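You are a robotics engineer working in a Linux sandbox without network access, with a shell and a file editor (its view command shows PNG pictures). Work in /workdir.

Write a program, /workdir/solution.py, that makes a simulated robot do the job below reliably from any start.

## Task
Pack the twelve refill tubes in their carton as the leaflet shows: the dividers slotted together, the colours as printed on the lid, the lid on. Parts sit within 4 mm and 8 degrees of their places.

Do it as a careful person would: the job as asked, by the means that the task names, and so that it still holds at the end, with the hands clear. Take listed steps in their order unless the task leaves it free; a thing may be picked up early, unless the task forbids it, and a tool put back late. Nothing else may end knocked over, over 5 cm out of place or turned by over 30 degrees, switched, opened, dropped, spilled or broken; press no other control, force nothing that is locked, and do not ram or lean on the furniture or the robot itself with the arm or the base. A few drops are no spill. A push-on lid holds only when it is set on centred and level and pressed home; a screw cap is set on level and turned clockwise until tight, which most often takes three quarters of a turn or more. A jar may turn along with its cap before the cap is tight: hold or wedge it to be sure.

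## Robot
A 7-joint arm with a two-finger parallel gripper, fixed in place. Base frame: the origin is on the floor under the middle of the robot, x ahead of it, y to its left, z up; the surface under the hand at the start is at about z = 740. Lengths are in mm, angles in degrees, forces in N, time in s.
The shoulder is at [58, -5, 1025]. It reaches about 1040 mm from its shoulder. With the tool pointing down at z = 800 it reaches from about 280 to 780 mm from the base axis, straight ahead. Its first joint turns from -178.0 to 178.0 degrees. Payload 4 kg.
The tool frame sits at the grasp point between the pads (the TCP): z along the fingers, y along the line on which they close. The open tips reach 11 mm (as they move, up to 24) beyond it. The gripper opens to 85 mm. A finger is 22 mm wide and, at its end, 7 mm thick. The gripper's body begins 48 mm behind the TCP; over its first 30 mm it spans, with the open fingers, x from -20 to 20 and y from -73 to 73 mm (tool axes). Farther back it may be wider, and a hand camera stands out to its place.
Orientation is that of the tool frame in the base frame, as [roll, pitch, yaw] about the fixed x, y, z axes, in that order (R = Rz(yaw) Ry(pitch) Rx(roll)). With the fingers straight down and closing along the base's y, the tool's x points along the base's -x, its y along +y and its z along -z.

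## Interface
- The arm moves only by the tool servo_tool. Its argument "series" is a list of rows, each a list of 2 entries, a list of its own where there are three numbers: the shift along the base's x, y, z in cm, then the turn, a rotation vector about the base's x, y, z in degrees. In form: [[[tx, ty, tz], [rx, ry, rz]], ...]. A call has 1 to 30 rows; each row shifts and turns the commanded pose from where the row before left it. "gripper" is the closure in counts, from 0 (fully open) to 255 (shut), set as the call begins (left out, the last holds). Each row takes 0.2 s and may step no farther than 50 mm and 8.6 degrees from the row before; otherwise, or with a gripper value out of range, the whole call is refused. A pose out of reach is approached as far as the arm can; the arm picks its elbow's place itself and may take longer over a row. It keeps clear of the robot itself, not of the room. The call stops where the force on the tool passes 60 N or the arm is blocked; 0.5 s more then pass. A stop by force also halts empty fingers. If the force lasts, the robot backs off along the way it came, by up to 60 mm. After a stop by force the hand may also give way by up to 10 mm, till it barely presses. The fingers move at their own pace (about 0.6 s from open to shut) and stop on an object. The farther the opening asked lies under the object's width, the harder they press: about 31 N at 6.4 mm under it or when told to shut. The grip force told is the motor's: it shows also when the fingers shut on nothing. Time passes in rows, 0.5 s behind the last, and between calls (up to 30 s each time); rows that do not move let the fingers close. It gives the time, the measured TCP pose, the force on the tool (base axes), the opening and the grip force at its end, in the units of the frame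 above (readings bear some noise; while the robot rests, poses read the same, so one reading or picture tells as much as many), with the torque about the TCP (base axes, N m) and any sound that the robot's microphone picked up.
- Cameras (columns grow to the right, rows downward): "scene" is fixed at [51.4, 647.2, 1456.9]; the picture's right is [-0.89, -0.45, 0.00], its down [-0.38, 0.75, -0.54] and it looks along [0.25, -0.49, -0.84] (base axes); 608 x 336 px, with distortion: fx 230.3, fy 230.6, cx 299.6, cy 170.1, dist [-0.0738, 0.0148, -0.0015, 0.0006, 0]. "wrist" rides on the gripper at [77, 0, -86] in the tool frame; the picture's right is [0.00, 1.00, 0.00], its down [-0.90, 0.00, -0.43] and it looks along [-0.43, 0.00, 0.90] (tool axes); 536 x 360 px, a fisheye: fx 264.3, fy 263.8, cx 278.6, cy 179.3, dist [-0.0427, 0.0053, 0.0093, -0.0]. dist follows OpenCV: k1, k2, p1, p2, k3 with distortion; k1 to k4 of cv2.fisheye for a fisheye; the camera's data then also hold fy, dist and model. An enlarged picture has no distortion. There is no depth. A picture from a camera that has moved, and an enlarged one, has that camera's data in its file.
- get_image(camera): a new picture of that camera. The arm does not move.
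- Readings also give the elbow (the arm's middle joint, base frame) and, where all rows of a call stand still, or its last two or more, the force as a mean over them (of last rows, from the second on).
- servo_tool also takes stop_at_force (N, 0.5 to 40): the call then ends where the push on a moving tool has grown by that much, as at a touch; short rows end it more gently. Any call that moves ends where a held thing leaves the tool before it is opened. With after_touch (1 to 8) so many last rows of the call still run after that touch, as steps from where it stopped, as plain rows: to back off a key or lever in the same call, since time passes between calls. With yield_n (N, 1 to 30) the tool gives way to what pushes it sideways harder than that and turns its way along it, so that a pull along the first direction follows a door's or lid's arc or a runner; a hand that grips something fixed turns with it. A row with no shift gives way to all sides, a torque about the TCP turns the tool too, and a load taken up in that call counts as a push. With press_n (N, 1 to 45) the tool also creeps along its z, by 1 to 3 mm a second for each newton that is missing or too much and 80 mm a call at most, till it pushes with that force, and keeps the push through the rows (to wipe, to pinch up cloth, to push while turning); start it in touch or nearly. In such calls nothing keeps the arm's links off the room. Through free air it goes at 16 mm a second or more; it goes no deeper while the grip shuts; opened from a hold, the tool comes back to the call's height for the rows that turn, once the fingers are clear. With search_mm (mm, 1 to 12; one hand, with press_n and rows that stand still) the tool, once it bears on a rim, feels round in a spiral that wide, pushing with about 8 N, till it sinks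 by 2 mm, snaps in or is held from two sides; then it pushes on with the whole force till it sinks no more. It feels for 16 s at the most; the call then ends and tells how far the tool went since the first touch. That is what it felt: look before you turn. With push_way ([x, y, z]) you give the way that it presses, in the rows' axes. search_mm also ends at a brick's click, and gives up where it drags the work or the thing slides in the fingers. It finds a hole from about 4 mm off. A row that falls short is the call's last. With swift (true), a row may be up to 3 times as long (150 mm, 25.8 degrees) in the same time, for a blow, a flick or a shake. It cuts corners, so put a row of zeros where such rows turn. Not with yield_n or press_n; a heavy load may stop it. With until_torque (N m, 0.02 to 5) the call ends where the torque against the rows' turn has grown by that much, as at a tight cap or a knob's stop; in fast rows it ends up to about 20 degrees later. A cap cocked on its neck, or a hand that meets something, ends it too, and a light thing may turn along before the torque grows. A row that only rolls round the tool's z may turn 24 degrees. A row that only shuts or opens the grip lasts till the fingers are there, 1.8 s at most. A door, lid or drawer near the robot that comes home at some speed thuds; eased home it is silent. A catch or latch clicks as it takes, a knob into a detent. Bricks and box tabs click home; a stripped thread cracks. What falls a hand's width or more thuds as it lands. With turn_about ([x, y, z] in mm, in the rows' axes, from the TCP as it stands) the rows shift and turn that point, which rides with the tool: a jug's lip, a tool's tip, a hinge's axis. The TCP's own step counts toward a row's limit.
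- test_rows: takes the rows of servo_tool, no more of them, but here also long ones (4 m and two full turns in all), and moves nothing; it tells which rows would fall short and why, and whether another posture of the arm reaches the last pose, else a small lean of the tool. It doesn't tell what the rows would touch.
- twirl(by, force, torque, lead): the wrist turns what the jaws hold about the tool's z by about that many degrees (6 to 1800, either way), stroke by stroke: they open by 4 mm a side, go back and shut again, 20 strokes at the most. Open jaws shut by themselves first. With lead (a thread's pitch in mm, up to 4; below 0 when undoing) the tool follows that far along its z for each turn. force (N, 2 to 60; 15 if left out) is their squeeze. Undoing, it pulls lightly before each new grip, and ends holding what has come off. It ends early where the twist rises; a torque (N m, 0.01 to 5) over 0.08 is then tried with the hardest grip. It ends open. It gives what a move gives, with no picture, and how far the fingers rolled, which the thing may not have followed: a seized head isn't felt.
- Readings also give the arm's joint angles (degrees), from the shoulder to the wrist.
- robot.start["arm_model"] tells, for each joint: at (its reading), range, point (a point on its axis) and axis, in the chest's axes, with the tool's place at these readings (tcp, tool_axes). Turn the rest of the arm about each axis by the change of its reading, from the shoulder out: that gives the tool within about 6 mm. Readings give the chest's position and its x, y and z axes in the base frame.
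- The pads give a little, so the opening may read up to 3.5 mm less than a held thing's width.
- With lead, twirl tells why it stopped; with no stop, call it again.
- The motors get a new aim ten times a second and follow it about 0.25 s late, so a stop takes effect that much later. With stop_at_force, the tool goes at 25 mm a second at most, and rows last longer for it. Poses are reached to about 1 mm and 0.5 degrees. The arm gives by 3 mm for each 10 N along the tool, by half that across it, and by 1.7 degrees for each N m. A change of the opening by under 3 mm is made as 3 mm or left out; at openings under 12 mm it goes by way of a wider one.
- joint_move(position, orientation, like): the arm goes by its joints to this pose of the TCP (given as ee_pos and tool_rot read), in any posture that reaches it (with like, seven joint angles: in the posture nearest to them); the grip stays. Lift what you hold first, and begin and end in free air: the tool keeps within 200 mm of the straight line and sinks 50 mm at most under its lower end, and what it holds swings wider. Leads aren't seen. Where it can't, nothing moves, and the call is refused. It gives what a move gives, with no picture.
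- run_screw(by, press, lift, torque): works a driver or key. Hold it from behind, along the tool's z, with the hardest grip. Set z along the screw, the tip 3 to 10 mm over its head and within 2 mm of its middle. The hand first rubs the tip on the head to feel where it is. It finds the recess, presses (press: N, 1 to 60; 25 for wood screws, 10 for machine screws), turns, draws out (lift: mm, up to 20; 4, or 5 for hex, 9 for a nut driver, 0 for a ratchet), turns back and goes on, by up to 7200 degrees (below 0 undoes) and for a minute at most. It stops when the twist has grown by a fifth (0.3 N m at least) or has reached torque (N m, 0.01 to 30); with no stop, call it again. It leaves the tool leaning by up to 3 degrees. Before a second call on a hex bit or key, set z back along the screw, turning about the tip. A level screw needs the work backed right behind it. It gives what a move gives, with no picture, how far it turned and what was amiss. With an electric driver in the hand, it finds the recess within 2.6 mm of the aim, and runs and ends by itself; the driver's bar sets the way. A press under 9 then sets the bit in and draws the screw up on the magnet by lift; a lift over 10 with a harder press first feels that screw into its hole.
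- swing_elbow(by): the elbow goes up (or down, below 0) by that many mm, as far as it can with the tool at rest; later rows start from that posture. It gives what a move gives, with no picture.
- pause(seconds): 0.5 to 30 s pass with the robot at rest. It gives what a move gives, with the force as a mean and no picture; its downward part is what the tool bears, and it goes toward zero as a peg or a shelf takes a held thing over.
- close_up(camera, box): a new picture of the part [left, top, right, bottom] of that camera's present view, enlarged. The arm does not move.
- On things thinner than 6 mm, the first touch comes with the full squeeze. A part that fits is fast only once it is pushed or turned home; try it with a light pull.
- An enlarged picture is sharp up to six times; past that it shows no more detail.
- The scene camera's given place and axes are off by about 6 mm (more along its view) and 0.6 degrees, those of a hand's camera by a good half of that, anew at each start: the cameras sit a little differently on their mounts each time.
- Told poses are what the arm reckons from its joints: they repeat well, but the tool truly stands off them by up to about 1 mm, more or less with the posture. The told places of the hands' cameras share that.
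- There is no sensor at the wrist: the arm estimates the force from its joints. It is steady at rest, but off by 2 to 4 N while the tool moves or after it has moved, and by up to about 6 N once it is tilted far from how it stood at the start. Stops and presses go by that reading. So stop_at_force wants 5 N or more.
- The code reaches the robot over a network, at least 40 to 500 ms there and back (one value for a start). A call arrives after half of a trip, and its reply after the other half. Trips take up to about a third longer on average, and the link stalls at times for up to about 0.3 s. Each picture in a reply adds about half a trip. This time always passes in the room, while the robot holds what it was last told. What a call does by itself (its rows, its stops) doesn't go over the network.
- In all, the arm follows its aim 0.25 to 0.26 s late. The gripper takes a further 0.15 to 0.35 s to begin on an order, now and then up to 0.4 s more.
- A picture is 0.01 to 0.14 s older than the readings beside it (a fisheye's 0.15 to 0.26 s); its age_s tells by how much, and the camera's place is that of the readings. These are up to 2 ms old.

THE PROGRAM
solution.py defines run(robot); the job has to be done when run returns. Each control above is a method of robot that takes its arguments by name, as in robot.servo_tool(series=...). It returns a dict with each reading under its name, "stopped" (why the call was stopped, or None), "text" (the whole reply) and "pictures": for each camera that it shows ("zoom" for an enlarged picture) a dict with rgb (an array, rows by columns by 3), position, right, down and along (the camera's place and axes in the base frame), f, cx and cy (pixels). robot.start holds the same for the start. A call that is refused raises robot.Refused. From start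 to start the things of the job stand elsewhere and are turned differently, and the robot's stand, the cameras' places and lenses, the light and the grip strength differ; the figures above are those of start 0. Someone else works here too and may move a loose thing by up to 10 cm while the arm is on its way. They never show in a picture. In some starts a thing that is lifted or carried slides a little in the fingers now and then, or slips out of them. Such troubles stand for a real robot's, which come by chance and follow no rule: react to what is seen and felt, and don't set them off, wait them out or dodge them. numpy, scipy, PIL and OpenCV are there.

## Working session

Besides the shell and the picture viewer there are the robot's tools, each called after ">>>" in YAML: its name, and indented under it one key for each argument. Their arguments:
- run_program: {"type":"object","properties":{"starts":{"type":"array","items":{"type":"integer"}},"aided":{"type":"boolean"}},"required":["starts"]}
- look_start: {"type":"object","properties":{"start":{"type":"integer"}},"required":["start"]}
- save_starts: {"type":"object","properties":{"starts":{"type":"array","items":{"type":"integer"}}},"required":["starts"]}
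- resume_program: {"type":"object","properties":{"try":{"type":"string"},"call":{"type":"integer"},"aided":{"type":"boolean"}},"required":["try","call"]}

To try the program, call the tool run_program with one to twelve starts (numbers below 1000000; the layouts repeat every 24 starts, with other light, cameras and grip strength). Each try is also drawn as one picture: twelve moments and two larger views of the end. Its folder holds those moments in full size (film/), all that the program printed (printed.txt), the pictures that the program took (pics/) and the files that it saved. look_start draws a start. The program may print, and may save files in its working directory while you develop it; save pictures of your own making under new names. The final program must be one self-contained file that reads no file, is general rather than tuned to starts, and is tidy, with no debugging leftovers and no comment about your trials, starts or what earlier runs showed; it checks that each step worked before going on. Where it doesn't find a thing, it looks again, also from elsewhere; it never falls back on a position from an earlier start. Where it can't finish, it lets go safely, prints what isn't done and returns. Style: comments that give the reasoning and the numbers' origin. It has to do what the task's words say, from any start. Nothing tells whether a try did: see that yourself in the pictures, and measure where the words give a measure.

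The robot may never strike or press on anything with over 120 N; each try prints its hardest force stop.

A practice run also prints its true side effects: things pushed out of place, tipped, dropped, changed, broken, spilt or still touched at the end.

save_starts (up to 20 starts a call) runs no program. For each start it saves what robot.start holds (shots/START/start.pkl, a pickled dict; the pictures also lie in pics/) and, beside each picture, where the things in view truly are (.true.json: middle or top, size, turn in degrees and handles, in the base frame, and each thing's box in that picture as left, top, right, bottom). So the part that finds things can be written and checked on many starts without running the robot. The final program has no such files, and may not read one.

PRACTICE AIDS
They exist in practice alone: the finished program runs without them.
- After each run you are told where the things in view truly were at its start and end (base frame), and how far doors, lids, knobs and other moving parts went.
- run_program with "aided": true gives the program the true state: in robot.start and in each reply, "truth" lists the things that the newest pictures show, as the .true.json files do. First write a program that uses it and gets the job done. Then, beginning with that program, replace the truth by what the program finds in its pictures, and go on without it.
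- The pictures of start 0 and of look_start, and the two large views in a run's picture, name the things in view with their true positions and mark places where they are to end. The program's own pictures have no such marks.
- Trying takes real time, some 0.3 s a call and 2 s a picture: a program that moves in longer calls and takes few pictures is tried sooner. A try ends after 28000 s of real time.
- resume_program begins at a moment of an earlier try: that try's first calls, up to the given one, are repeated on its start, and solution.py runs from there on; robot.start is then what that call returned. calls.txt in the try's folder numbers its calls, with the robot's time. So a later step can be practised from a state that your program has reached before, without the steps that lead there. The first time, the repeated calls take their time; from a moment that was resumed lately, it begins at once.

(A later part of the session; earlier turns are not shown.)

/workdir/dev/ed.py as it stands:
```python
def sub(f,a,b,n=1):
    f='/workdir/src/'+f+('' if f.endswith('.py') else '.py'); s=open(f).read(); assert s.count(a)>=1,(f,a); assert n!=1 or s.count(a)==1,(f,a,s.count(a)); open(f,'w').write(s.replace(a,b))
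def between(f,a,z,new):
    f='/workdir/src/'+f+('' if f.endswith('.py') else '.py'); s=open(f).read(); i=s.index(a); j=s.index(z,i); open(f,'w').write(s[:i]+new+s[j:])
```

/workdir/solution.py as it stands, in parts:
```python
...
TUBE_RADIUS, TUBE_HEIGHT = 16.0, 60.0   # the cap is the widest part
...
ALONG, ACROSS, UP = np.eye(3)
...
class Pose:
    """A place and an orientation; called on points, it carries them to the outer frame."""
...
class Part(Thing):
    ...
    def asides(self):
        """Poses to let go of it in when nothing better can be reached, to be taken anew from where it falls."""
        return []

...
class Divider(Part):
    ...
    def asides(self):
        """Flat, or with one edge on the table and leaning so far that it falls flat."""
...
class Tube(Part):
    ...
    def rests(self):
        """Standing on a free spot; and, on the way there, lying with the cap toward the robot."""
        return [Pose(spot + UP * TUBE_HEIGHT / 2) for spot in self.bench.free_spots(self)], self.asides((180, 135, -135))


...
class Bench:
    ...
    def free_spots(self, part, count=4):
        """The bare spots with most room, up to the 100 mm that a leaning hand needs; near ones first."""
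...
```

```bash
cd /workdir/dev; cat > /tmp/e.py <<'EOF'
from ed import *
sub('i_parts','''        return [Pose(spot + UP * TUBE_HEIGHT / 2) for spot in self.bench.free_spots(self)], self.asides((180, 135, -135))''',
'''        standing = [Pose(spot + UP * TUBE_HEIGHT / 2) for spot in self.bench.free_spots(self)]
        return standing, self.asides((180, 135, -135))''')
EOF
PYTHONPATH=. python3 /tmp/e.py; cd ..; python3 dev/clean.py; python3 -m py_compile solution.py && cp solution.py dev/final_4.py; grep -c "" solution.py; grep -n "open(\|truth\|LOG\|pickle" solution.py
```

```text
2533 lines; 0 over 120; 0 trailing
2532
```

>>> run_program:
  starts: [1044,1045,1046,1047,1048,1049,1050,1051,1052,1053,1054,1055]

```text
start 1044: the program ran to its end; ended at 1086 s after 495 calls; force stops 0; side effects: none; picture: runs/082_start1044/film.png
truly, at the start (base frame, mm): tube carton middle [437.0, 413.0, 775.0], turned -47.0 degrees; short divider middle [94.0, 551.0, 770.0], turned 34.0 degrees; short divider middle [112.0, 525.0, 770.0], turned 34.0 degrees; short divider middle [130.0, 498.0, 770.0], turned 34.0 degrees; short divider middle [148.0, 472.0, 770.0], turned 34.0 degrees; short divider middle [166.0, 445.0, 770.0], turned 34.0 degrees; long divider middle [185.0, 601.0, 770.0], turned -47.0 degrees; red refill tube middle [447.0, 561.0, 770.0], turned -65.0 degrees; blue refill tube middle [593.0, 261.0, 770.0], turned 108.0 degrees; yellow refill tube middle [236.0, 325.0, 770.0], turned -115.0 degrees; yellow refill tube middle [784.0, 89.0, 770.0], turned -166.0 degrees; red refill tube middle [621.0, 191.0, 770.0], turned 14.0 degrees; blue refill tube middle [538.0, 483.0, 770.0], turned 68.0 degrees; blue refill tube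 middle [370.0, 199.0, 770.0], turned -25.0 degrees; red refill tube middle [619.0, 401.0, 770.0], turned 35.0 degrees; yellow refill tube middle [273.0, 437.0, 770.0], turned 172.0 degrees
truly, at the end (base frame, mm): tube carton lid middle [441.0, 420.0, 812.0], turned -45.0 degrees; leaflet middle [621.0, 640.0, 873.0], turned -49.0 degrees; long divider holder middle [185.0, 601.0, 752.0], turned -47.0 degrees; short divider holder middle [130.0, 498.0, 752.0], turned 34.0 degrees
Again: the short divider slipped out of the fingers
Again: the short divider slipped out of the fingers
Again: the blue tube slipped out of the fingers
Packed.

start 1045: the program ran to its end; ended at 581 s after 336 calls; force stops 0; side effects: none; picture: runs/082_start1045/film.png
truly, at the start (base frame, mm): tube carton middle [346.0, 582.0, 775.0], turned -54.0 degrees; short divider middle [-80.0, 689.0, 770.0], turned 42.0 degrees; short divider middle [-59.0, 665.0, 770.0], turned 42.0 degrees; short divider middle [-37.0, 641.0, 770.0], turned 42.0 degrees; short divider middle [-16.0, 617.0, 770.0], turned 42.0 degrees; short divider middle [5.0, 593.0, 770.0], turned 42.0 degrees; long divider middle [85.0, 656.0, 770.0], turned -34.0 degrees; red refill tube middle [363.0, 388.0, 770.0], turned -134.0 degrees; blue refill tube middle [389.0, 323.0, 770.0], turned -52.0 degrees; yellow refill tube middle [691.0, 411.0, 770.0], turned -17.0 degrees; yellow refill tube middle [533.0, 130.0, 770.0], turned -84.0 degrees; red refill tube middle [588.0, 404.0, 770.0], turned 161.0 degrees; blue refill tube middle [478.0, 424.0, 770.0], turned 93.0 degrees; blue refill tube middle [651.0, 289.0, 770.0], turned 32.0 degrees; red refill tube middle [247.0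, 341.0, 770.0], turned -151.0 degrees; yellow refill tube middle [467.0, 212.0, 770.0], turned 130.0 degrees
truly, at the end (base frame, mm): tube carton middle [345.0, 583.0, 775.0], turned -55.0 degrees; tube carton lid middle [346.0, 583.0, 812.0], turned -55.0 degrees; leaflet middle [534.0, 705.0, 873.0], turned -51.0 degrees; long divider holder middle [86.0, 656.0, 752.0], turned -35.0 degrees; short divider holder middle [-37.0, 640.0, 752.0], turned 41.0 degrees
Packed.

start 1046: the program ran to its end; ended at 632 s after 344 calls; force stops 0; side effects: none; picture: runs/082_start1046/film.png
truly, at the start (base frame, mm): tube carton middle [722.0, 186.0, 775.0], turned -91.0 degrees; short divider middle [487.0, 587.0, 770.0], turned 3.0 degrees; short divider middle [489.0, 555.0, 770.0], turned 3.0 degrees; short divider middle [491.0, 523.0, 770.0], turned 3.0 degrees; short divider middle [492.0, 491.0, 770.0], turned 3.0 degrees; short divider middle [494.0, 459.0, 770.0], turned 3.0 degrees; long divider middle [586.0, 448.0, 770.0], turned -90.0 degrees; red refill tube middle [578.0, -54.0, 770.0], turned 88.0 degrees; blue refill tube middle [706.0, -193.0, 770.0], turned 60.0 degrees; yellow refill tube middle [591.0, 117.0, 770.0], turned 24.0 degrees; yellow refill tube middle [669.0, 12.0, 770.0], turned -81.0 degrees; red refill tube middle [444.0, 45.0, 770.0], turned 86.0 degrees; blue refill tube middle [570.0, -315.0, 770.0], turned 133.0 degrees; blue refill tube middle [502.0, -131.0, 770.0], turned 98.0 degrees; red refill tube middle [590.0, 23.0, 770.0], turned -179.0 degrees; yellow refill tube middle [632.0, -241.0, 770.0], turned -31.0 degrees
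truly, at the end (base frame, mm): tube carton middle [723.0, 186.0, 775.0], turned -92.0 degrees; tube carton lid middle [723.0, 186.0, 812.0], turned 88.0 degrees; leaflet middle [948.0, 154.0, 873.0], turned -87.0 degrees; long divider holder middle [586.0, 448.0, 752.0], turned -90.0 degrees
Packed.

start 1047: the program ran to its end; ended at 754 s after 356 calls; force stops 0; side effects: none; picture: runs/082_start1047/film.png
truly, at the start (base frame, mm): tube carton middle [335.0, 505.0, 775.0], turned -42.0 degrees; short divider middle [17.0, 572.0, 770.0], turned 54.0 degrees; short divider middle [43.0, 553.0, 770.0], turned 54.0 degrees; short divider middle [69.0, 534.0, 770.0], turned 54.0 degrees; short divider middle [95.0, 516.0, 770.0], turned 54.0 degrees; short divider middle [121.0, 497.0, 770.0], turned 54.0 degrees; long divider middle [53.0, 698.0, 770.0], turned -51.0 degrees; red refill tube middle [516.0, 379.0, 770.0], turned -107.0 degrees; blue refill tube middle [506.0, 189.0, 770.0], turned -67.0 degrees; yellow refill tube middle [653.0, 143.0, 770.0], turned 50.0 degrees; yellow refill tube middle [488.0, 323.0, 770.0], turned 125.0 degrees; red refill tube middle [265.0, 417.0, 770.0], turned -11.0 degrees; blue refill tube middle [243.0, 303.0, 770.0], turned 138.0 degrees; blue refill tube middle [496.0, 485.0, 770.0], turned -11.0 degrees; red refill tube middle [640.0, 309.0, 770.0], turned 20.0 degrees; yellow refill tube middle [383.0, 306.0, 770.0], turned -160.0 degrees
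truly, at the end (base frame, mm): tube carton middle [336.0, 508.0, 775.0], turned -42.0 degrees; tube carton lid middle [335.0, 507.0, 812.0], turned -42.0 degrees; leaflet middle [544.0, 703.0, 873.0], turned -51.0 degrees; short divider holder middle [69.0, 535.0, 752.0], turned 55.0 degrees; long divider holder middle [52.0, 698.0, 752.0], turned -51.0 degrees
Packed.

start 1048: the program ran to its end; ended at 680 s after 334 calls; force stops 0; side effects: none; picture: runs/082_start1048/film.png
truly, at the start (base frame, mm): tube carton middle [375.0, 481.0, 775.0], turned -46.0 degrees; short divider middle [54.0, 593.0, 770.0], turned 42.0 degrees; short divider middle [75.0, 569.0, 770.0], turned 42.0 degrees; short divider middle [97.0, 545.0, 770.0], turned 42.0 degrees; short divider middle [118.0, 521.0, 770.0], turned 42.0 degrees; short divider middle [139.0, 497.0, 770.0], turned 42.0 degrees; long divider middle [131.0, 652.0, 770.0], turned -42.0 degrees; red refill tube middle [645.0, 237.0, 770.0], turned -66.0 degrees; blue refill tube middle [782.0, 315.0, 770.0], turned -132.0 degrees; yellow refill tube middle [578.0, 407.0, 770.0], turned -174.0 degrees; yellow refill tube middle [329.0, 315.0, 770.0], turned 90.0 degrees; red refill tube middle [562.0, 15.0, 770.0], turned -152.0 degrees; blue refill tube middle [514.0, 492.0, 770.0], turned -52.0 degrees; blue refill tube middle [286.0, 366.0, 770.0], turned 101.0 degrees; red refill tube middle [697.0, 206.0, 770.0], turned 142.0 degrees; yellow refill tube middle [560.0, 166.0, 770.0], turned -125.0 degrees
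truly, at the end (base frame, mm): tube carton middle [376.0, 482.0, 775.0], turned -46.0 degrees; tube carton lid middle [376.0, 482.0, 812.0], turned -46.0 degrees; leaflet middle [588.0, 630.0, 873.0], turned -46.0 degrees; short divider holder middle [98.0, 544.0, 752.0], turned 41.0 degrees; long divider holder middle [131.0, 653.0, 752.0], turned -41.0 degrees
Packed.

start 1049: the program ran to its end; ended at 664 s after 342 calls; force stops 0; side effects: none; picture: runs/082_start1049/film.png
truly, at the start (base frame, mm): tube carton middle [392.0, 527.0, 775.0], turned 50.0 degrees; short divider middle [80.0, 633.0, 770.0], turned 45.0 degrees; short divider middle [103.0, 610.0, 770.0], turned 45.0 degrees; short divider middle [125.0, 587.0, 770.0], turned 45.0 degrees; short divider middle [148.0, 565.0, 770.0], turned 45.0 degrees; short divider middle [170.0, 542.0, 770.0], turned 45.0 degrees; long divider middle [171.0, 684.0, 770.0], turned -44.0 degrees; red refill tube middle [564.0, 515.0, 770.0], turned 135.0 degrees; blue refill tube middle [501.0, 414.0, 770.0], turned 130.0 degrees; yellow refill tube middle [565.0, 375.0, 770.0], turned 31.0 degrees; yellow refill tube middle [496.0, 189.0, 770.0], turned -34.0 degrees; red refill tube middle [546.0, 288.0, 770.0], turned 29.0 degrees; blue refill tube middle [396.0, 261.0, 770.0], turned 172.0 degrees; blue refill tube middle [655.0, 227.0, 770.0], turned 19.0 degrees; red refill tube middle [437.0, 216.0, 770.0], turned 1.0 degrees; yellow refill tube middle [320.0, 346.0, 770.0], turned -12.0 degrees
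truly, at the end (base frame, mm): tube carton middle [395.0, 531.0, 775.0], turned 51.0 degrees; tube carton lid middle [395.0, 532.0, 812.0], turned -129.0 degrees; long divider holder middle [171.0, 684.0, 752.0], turned -44.0 degrees; short divider holder middle [126.0, 586.0, 752.0], turned 45.0 degrees; leaflet middle [695.0, 632.0, 873.0], turned -39.0 degrees
Packed.

start 1050: the program ran to its end; ended at 704 s after 338 calls; force stops 0; side effects: none; picture: runs/082_start1050/film.png
truly, at the start (base frame, mm): tube carton middle [469.0, 325.0, 775.0], turned 129.0 degrees; short divider middle [11.0, 567.0, 770.0], turned 64.0 degrees; short divider middle [40.0, 553.0, 770.0], turned 64.0 degrees; short divider middle [68.0, 539.0, 770.0], turned 64.0 degrees; short divider middle [97.0, 525.0, 770.0], turned 64.0 degrees; short divider middle [126.0, 511.0, 770.0], turned 64.0 degrees; long divider middle [226.0, 541.0, 770.0], turned -53.0 degrees; red refill tube middle [573.0, 122.0, 770.0], turned -100.0 degrees; blue refill tube middle [609.0, 422.0, 770.0], turned -118.0 degrees; yellow refill tube middle [690.0, 273.0, 770.0], turned -16.0 degrees; yellow refill tube middle [434.0, 134.0, 770.0], turned 134.0 degrees; red refill tube middle [644.0, 366.0, 770.0], turned 82.0 degrees; blue refill tube middle [326.0, 301.0, 770.0], turned -45.0 degrees; blue refill tube middle [624.0, -8.0, 770.0], turned 168.0 degrees; red refill tube middle [685.0, 113.0, 770.0], turned 78.0 degrees; yellow refill tube middle [755.0, 243.0, 770.0], turned -153.0 degrees
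truly, at the end (base frame, mm): tube carton middle [472.0, 325.0, 775.0], turned 129.0 degrees; tube carton lid middle [473.0, 325.0, 812.0], turned 129.0 degrees; leaflet middle [591.0, 647.0, 873.0], turned -44.0 degrees; long divider holder middle [226.0, 541.0, 752.0], turned -52.0 degrees
Packed.

start 1051: the program ran to its end; ended at 621 s after 334 calls; force stops 0; side effects: none; picture: runs/082_start1051/film.png
truly, at the start (base frame, mm): tube carton middle [354.0, 400.0, 775.0], turned -43.0 degrees; short divider middle [6.0, 496.0, 770.0], turned 68.0 degrees; short divider middle [36.0, 484.0, 770.0], turned 68.0 degrees; short divider middle [65.0, 472.0, 770.0], turned 68.0 degrees; short divider middle [95.0, 460.0, 770.0], turned 68.0 degrees; short divider middle [125.0, 448.0, 770.0], turned 68.0 degrees; long divider middle [88.0, 616.0, 770.0], turned -45.0 degrees; red refill tube middle [313.0, 281.0, 770.0], turned -36.0 degrees; blue refill tube middle [518.0, 265.0, 770.0], turned 82.0 degrees; yellow refill tube middle [544.0, 197.0, 770.0], turned 156.0 degrees; yellow refill tube middle [496.0, 85.0, 770.0], turned -178.0 degrees; red refill tube middle [322.0, 137.0, 770.0], turned -159.0 degrees; blue refill tube middle [246.0, 353.0, 770.0], turned 79.0 degrees; blue refill tube middle [434.0, 183.0, 770.0], turned -150.0 degrees; red refill tube middle [426.0, 73.0, 770.0], turned -32.0 degrees; yellow refill tube middle [737.0, 173.0, 770.0], turned -40.0 degrees
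truly, at the end (base frame, mm): tube carton middle [353.0, 400.0, 775.0], turned -43.0 degrees; tube carton lid middle [354.0, 400.0, 812.0], turned 137.0 degrees; leaflet middle [530.0, 578.0, 873.0], turned -43.0 degrees; short divider holder middle [65.0, 472.0, 752.0], turned 68.0 degrees; long divider holder middle [87.0, 616.0, 752.0], turned -45.0 degrees
Packed.

start 1052: the program ran to its end; ended at 801 s after 340 calls; force stops 0; side effects: none; picture: runs/082_start1052/film.png
truly, at the start (base frame, mm): tube carton middle [240.0, 388.0, 775.0], turned -126.0 degrees; short divider middle [40.0, 524.0, 770.0], turned 40.0 degrees; short divider middle [60.0, 500.0, 770.0], turned 40.0 degrees; short divider middle [81.0, 475.0, 770.0], turned 40.0 degrees; short divider middle [102.0, 451.0, 770.0], turned 40.0 degrees; short divider middle [122.0, 426.0, 770.0], turned 40.0 degrees; long divider middle [111.0, 594.0, 770.0], turned -50.0 degrees; red refill tube middle [376.0, 219.0, 770.0], turned 116.0 degrees; blue refill tube middle [452.0, 72.0, 770.0], turned 170.0 degrees; yellow refill tube middle [546.0, 261.0, 770.0], turned 90.0 degrees; yellow refill tube middle [429.0, 257.0, 770.0], turned -148.0 degrees; red refill tube middle [520.0, 343.0, 770.0], turned 32.0 degrees; blue refill tube middle [456.0, 474.0, 770.0], turned -164.0 degrees; blue refill tube middle [432.0, 143.0, 770.0], turned -85.0 degrees; red refill tube middle [575.0, 149.0, 770.0], turned -17.0 degrees; yellow refill tube middle [311.0, 297.0, 770.0], turned 82.0 degrees
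truly, at the end (base frame, mm): tube carton middle [240.0, 389.0, 775.0], turned -125.0 degrees; tube carton lid middle [240.0, 389.0, 812.0], turned -125.0 degrees; short divider holder middle [82.0, 474.0, 752.0], turned 40.0 degrees; long divider holder middle [111.0, 593.0, 752.0], turned -50.0 degrees; leaflet middle [533.0, 628.0, 873.0], turned -44.0 degrees
Packed.

start 1053: the program ran to its end; ended at 682 s after 384 calls; force stops 0; side effects: none; picture: runs/082_start1053/film.png
truly, at the start (base frame, mm): tube carton middle [342.0, 472.0, 775.0], turned 94.0 degrees; short divider middle [17.0, 640.0, 770.0], turned 53.0 degrees; short divider middle [42.0, 621.0, 770.0], turned 53.0 degrees; short divider middle [68.0, 602.0, 770.0], turned 53.0 degrees; short divider middle [93.0, 582.0, 770.0], turned 53.0 degrees; short divider middle [119.0, 563.0, 770.0], turned 53.0 degrees; long divider middle [99.0, 750.0, 770.0], turned -58.0 degrees; red refill tube middle [441.0, 282.0, 770.0], turned 69.0 degrees; blue refill tube middle [605.0, 262.0, 770.0], turned 92.0 degrees; yellow refill tube middle [612.0, 396.0, 770.0], turned -163.0 degrees; yellow refill tube middle [434.0, 177.0, 770.0], turned -19.0 degrees; red refill tube middle [549.0, 60.0, 770.0], turned -3.0 degrees; blue refill tube middle [640.0, 339.0, 770.0], turned 29.0 degrees; blue refill tube middle [651.0, 519.0, 770.0], turned 32.0 degrees; red refill tube middle [684.0, 144.0, 770.0], turned 85.0 degrees; yellow refill tube middle [210.0, 359.0, 770.0], turned -179.0 degrees
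truly, at the end (base frame, mm): tube carton middle [346.0, 469.0, 775.0], turned 94.0 degrees; tube carton lid middle [347.0, 468.0, 812.0], turned -86.0 degrees; short divider holder middle [71.0, 600.0, 752.0], turned 53.0 degrees; leaflet middle [548.0, 779.0, 873.0], turned -43.0 degrees; long divider holder middle [99.0, 750.0, 752.0], turned -58.0 degrees
Again: the blue tube slipped out of the fingers
Packed.

start 1054: the program ran to its end; ended at 736 s after 358 calls; force stops 0; side effects: none; picture: runs/082_start1054/film.png
truly, at the start (base frame, mm): tube carton middle [525.0, 465.0, 775.0], turned 128.0 degrees; short divider middle [90.0, 618.0, 770.0], turned 58.0 degrees; short divider middle [117.0, 601.0, 770.0], turned 58.0 degrees; short divider middle [144.0, 584.0, 770.0], turned 58.0 degrees; short divider middle [171.0, 567.0, 770.0], turned 58.0 degrees; short divider middle [198.0, 550.0, 770.0], turned 58.0 degrees; long divider middle [271.0, 617.0, 770.0], turned -42.0 degrees; red refill tube middle [421.0, 612.0, 770.0], turned -143.0 degrees; blue refill tube middle [656.0, 324.0, 770.0], turned -34.0 degrees; yellow refill tube middle [285.0, 501.0, 770.0], turned -68.0 degrees; yellow refill tube middle [726.0, 142.0, 770.0], turned 87.0 degrees; red refill tube middle [440.0, 263.0, 770.0], turned 35.0 degrees; blue refill tube middle [704.0, 217.0, 770.0], turned -104.0 degrees; blue refill tube middle [624.0, 173.0, 770.0], turned 157.0 degrees; red refill tube middle [691.0, 27.0, 770.0], turned 103.0 degrees; yellow refill tube middle [354.0, 421.0, 770.0], turned 41.0 degrees
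truly, at the end (base frame, mm): tube carton middle [528.0, 464.0, 775.0], turned 128.0 degrees; tube carton lid middle [529.0, 464.0, 812.0], turned -52.0 degrees; leaflet middle [753.0, 655.0, 873.0], turned -48.0 degrees; long divider holder middle [271.0, 618.0, 752.0], turned -43.0 degrees
Again: the long divider slipped out of the fingers
Packed.

start 1055: the program ran to its end; ended at 721 s after 345 calls; force stops 0; side effects: none; picture: runs/082_start1055/film.png
truly, at the start (base frame, mm): tube carton middle [460.0, -511.0, 775.0], turned 177.0 degrees; short divider middle [764.0, -343.0, 770.0], turned -99.0 degrees; short divider middle [732.0, -338.0, 770.0], turned -99.0 degrees; short divider middle [701.0, -333.0, 770.0], turned -99.0 degrees; short divider middle [669.0, -329.0, 770.0], turned -99.0 degrees; short divider middle [637.0, -324.0, 770.0], turned -99.0 degrees; long divider middle [759.0, -443.0, 770.0], turned 177.0 degrees; red refill tube middle [35.0, -308.0, 770.0], turned 4.0 degrees; blue refill tube middle [43.0, -496.0, 770.0], turned 25.0 degrees; yellow refill tube middle [384.0, -403.0, 770.0], turned 143.0 degrees; yellow refill tube middle [173.0, -564.0, 770.0], turned 4.0 degrees; red refill tube middle [175.0, -492.0, 770.0], turned -179.0 degrees; blue refill tube middle [215.0, -376.0, 770.0], turned -77.0 degrees; blue refill tube middle [280.0, -454.0, 770.0], turned -63.0 degrees; red refill tube middle [115.0, -410.0, 770.0], turned 66.0 degrees; yellow refill tube middle [554.0, -294.0, 770.0], turned -33.0 degrees
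truly, at the end (base frame, mm): tube carton middle [459.0, -512.0, 775.0], turned 177.0 degrees; tube carton lid middle [459.0, -511.0, 812.0], turned 177.0 degrees; leaflet middle [405.0, -765.0, 873.0], turned 178.0 degrees; short divider holder middle [703.0, -333.0, 752.0], turned -99.0 degrees; long divider holder middle [759.0, -443.0, 752.0], turned 177.0 degrees
Again: the blue tube was not where it had been seen
Packed.
```

```bash
cd /workdir; cat dev/verify.py; python3 dev/verify.py 082 1044:441,420,-45 1045:345,583,-55 1046:723,186,-92 1047:336,508,-42 1048:376,482,-46 1049:395,531,51 1050:472,325,129 1051:353,400,-43 1052:240,389,-125 1053:346,469,94 1054:528,464,128 1055:459,-512,177
```

```text
# verify.py BATCH start:x,y,yaw ...: the carton from above just before the lid went on, and the lid at the end
import sys,glob,json,cv2,numpy as np
sys.path.insert(0,'/workdir/dev'); from final_1 import View,Pose
def view(f):
    d=json.load(open(f[:-3]+'json')); d['rgb']=cv2.imread(f); return View(d)
def top(v,c,z,k=1.05):
    u,w=np.meshgrid(np.arange(-150,150,1/k),np.arange(68,-68,-1/k))
    px=v.project(c(np.stack([u,w,0*u+z],-1))).astype(np.float32)
    return cv2.remap(v.rgb,px,None,cv2.INTER_LINEAR)
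def colours(v,c,z,row):
    s=''
    for w in (row,-row):
        for u in 44*np.arange(-2.5,3):
            x,y=v.project(c([u,w,z])).round().astype(int)
            if not(2<x<534 and 2<y<358): s+='?'; continue
            h,sat,val=cv2.cvtColor(np.median(v.rgb[y-2:y+3,x-2:x+3].reshape(-1,3),0).astype(np.uint8)[None,None],cv2.COLOR_BGR2HSV)[0,0]
            s+='?' if sat<110 or val<90 else 'R' if h<8 or h>165 else 'Y' if 19<h<38 else 'B' if 95<h<130 else '?'
    return s
tiles=[]
for a in sys.argv[2:]:
    s,p=a.split(':'); x,y,yaw=map(float,p.split(',')); c=Pose.flat(x,y,0,yaw)
    F=sorted(glob.glob(f'/workdir/runs/{sys.argv[1]}_start{s}/pics/*_wrist.png'),key=lambda f:int(f.split('/')[-1].split('_')[0]))
    V=[view(f) for f in F[-40:]]
    def bare(v):  # no white print over the carton
        t=top(v,c,825)[20:-20,20:-20]; return (t.min(-1)>150).mean()<0.06
    near=[v for v in V if np.linalg.norm(v.pose.p[:2]-c.p[:2])<170 and v.pose.p[2]>985 and bare(v)]
    ins=max(near[-3:],key=lambda v:-colours(v,c,803,22).count('?'))
    A,B=top(ins,c,803),top(V[-1],c,825.5)
    print(s,colours(ins,c,803,22),colours(V[-1],c,825.5,33))
    cv2.putText(A,s,(2,12),0,0.45,(0,255,255),1); tiles.append(np.vstack([A,B,np.zeros((6,A.shape[1],3),np.uint8)]))
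while len(tiles)%4: tiles.append(0*tiles[0])
cv2.imwrite('/workdir/tmp/v.png',np.vstack([np.hstack(tiles[i:i+4]) for i in range(0,len(tiles),4)]))
1044 BRYYBRRBYYRB BRY???RBY???
1045 BRYYBRRBYYRB ????????B???
1046 BRYYBRRBYYRB BRY???RBY???
1047 BRYYBRRBYYRB BRY???RBY???
1048 BRYYBRRBYYRB ?RY???RBY???
1049 BRYYBRRBYYRB ??YYB???YYR?
1050 BRYYBRRBYYRB BRY???RB????
1051 BRYYBRRBYYRB ????B?????R?
1052 BRYYBRRBYYRB ?RY????BY???
1053 BRYYBRRBYYRB ???B?????R??
1054 BRYYBRRBYYRB BR?????B????
1055 BRYYBRRBYYR? BRY?????????
```

View /workdir/tmp/v.png

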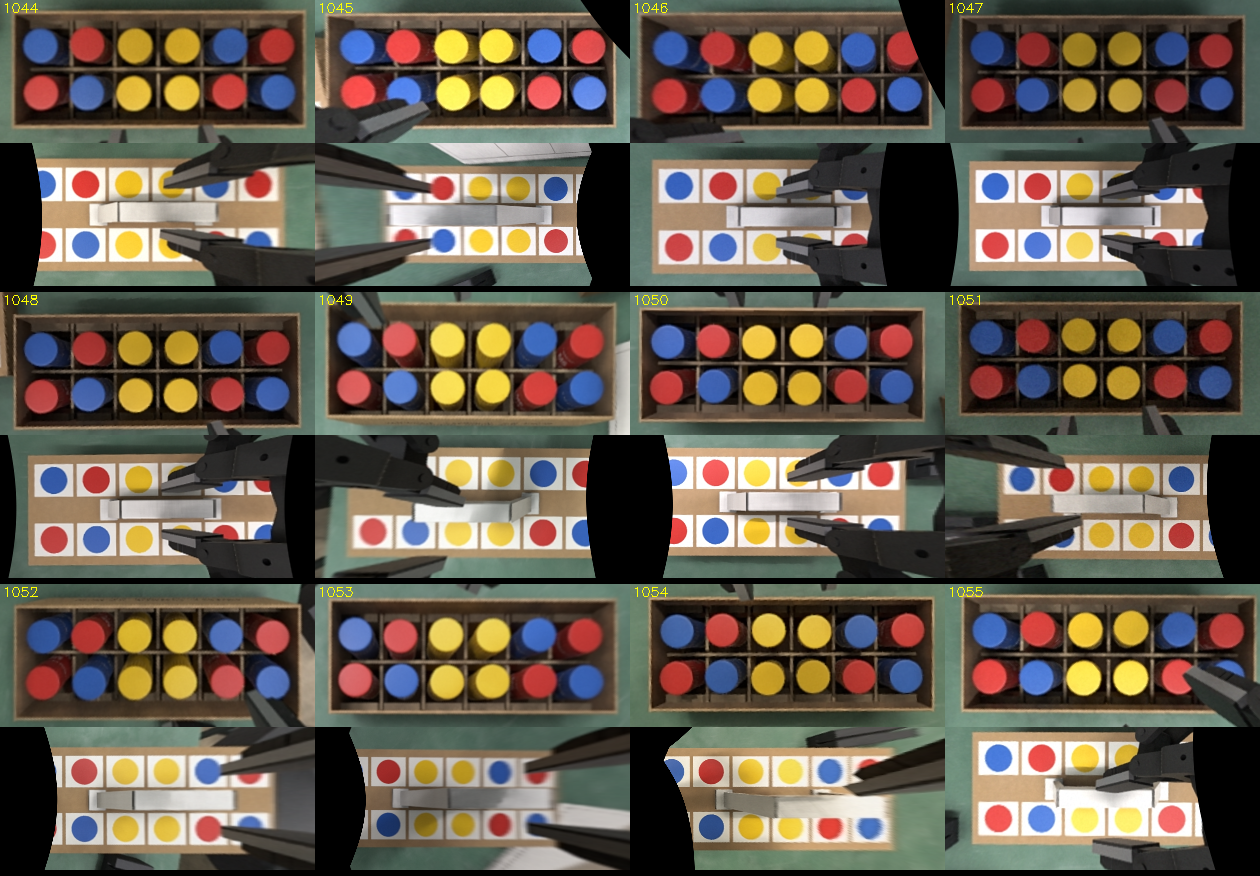

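View /workdir/runs/082_start1044/film.png

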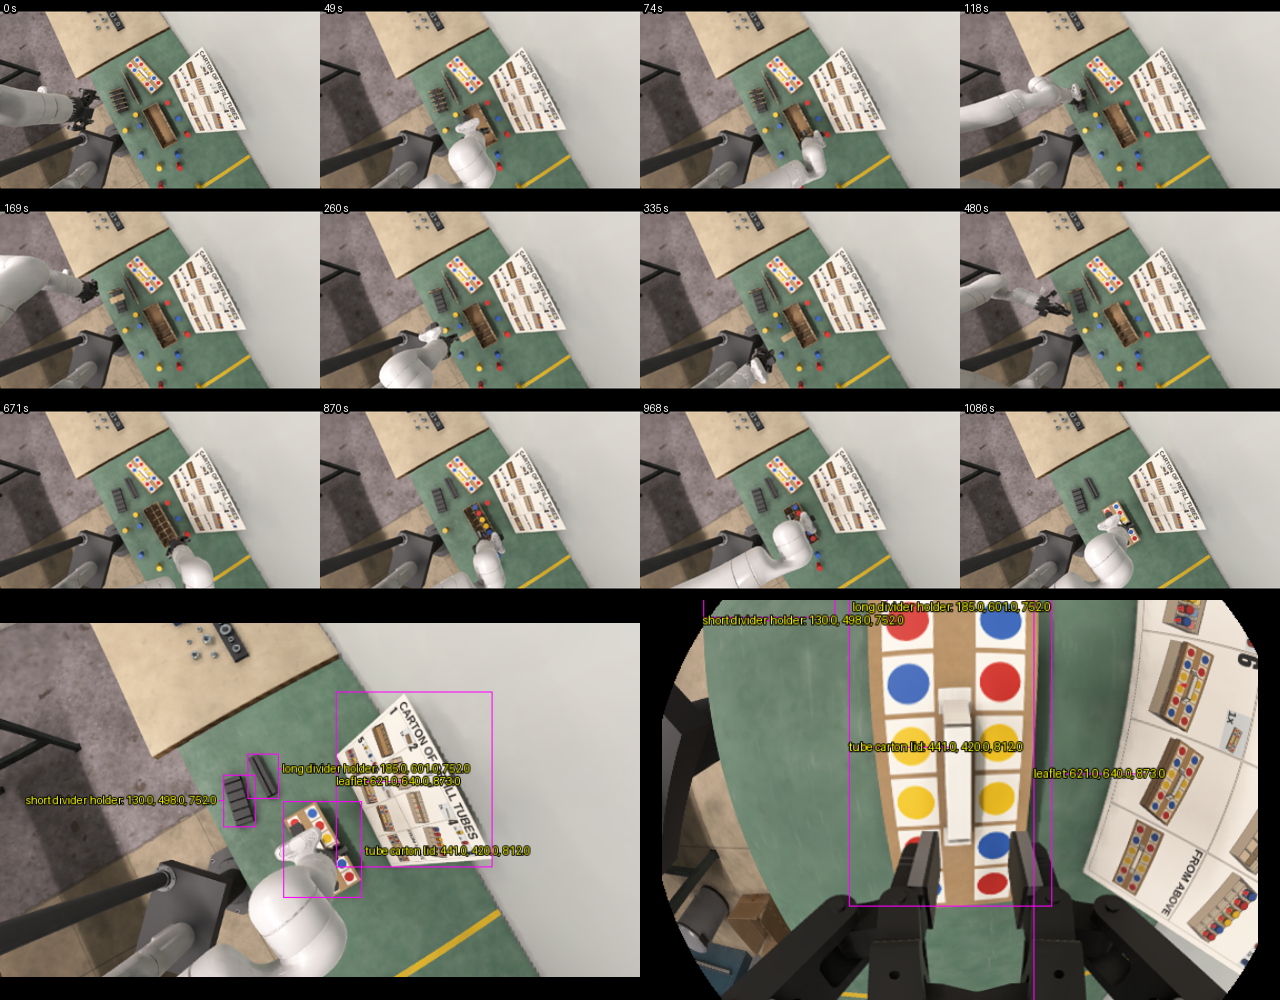

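```bash
cd /workdir; ls runs/082_start1044 runs/082_start1044/film; cat runs/082_start1044/printed.txt | tail -8; cmp solution.py dev/final_4.py && echo same
```

```text
runs/082_start1044:
calls.txt
film
film.png
pics
printed.txt
solution.py

runs/082_start1044/film:
00_0s.png
01_49s.png
02_74s.png
03_118s.png
04_169s.png
05_260s.png
06_335s.png
07_480s.png
08_671s.png
09_870s.png
10_968s.png
11_1086s.png
Again: the short divider slipped out of the fingers
Again: the short divider slipped out of the fingers
Again: the blue tube slipped out of the fingers
Packed.
same
```

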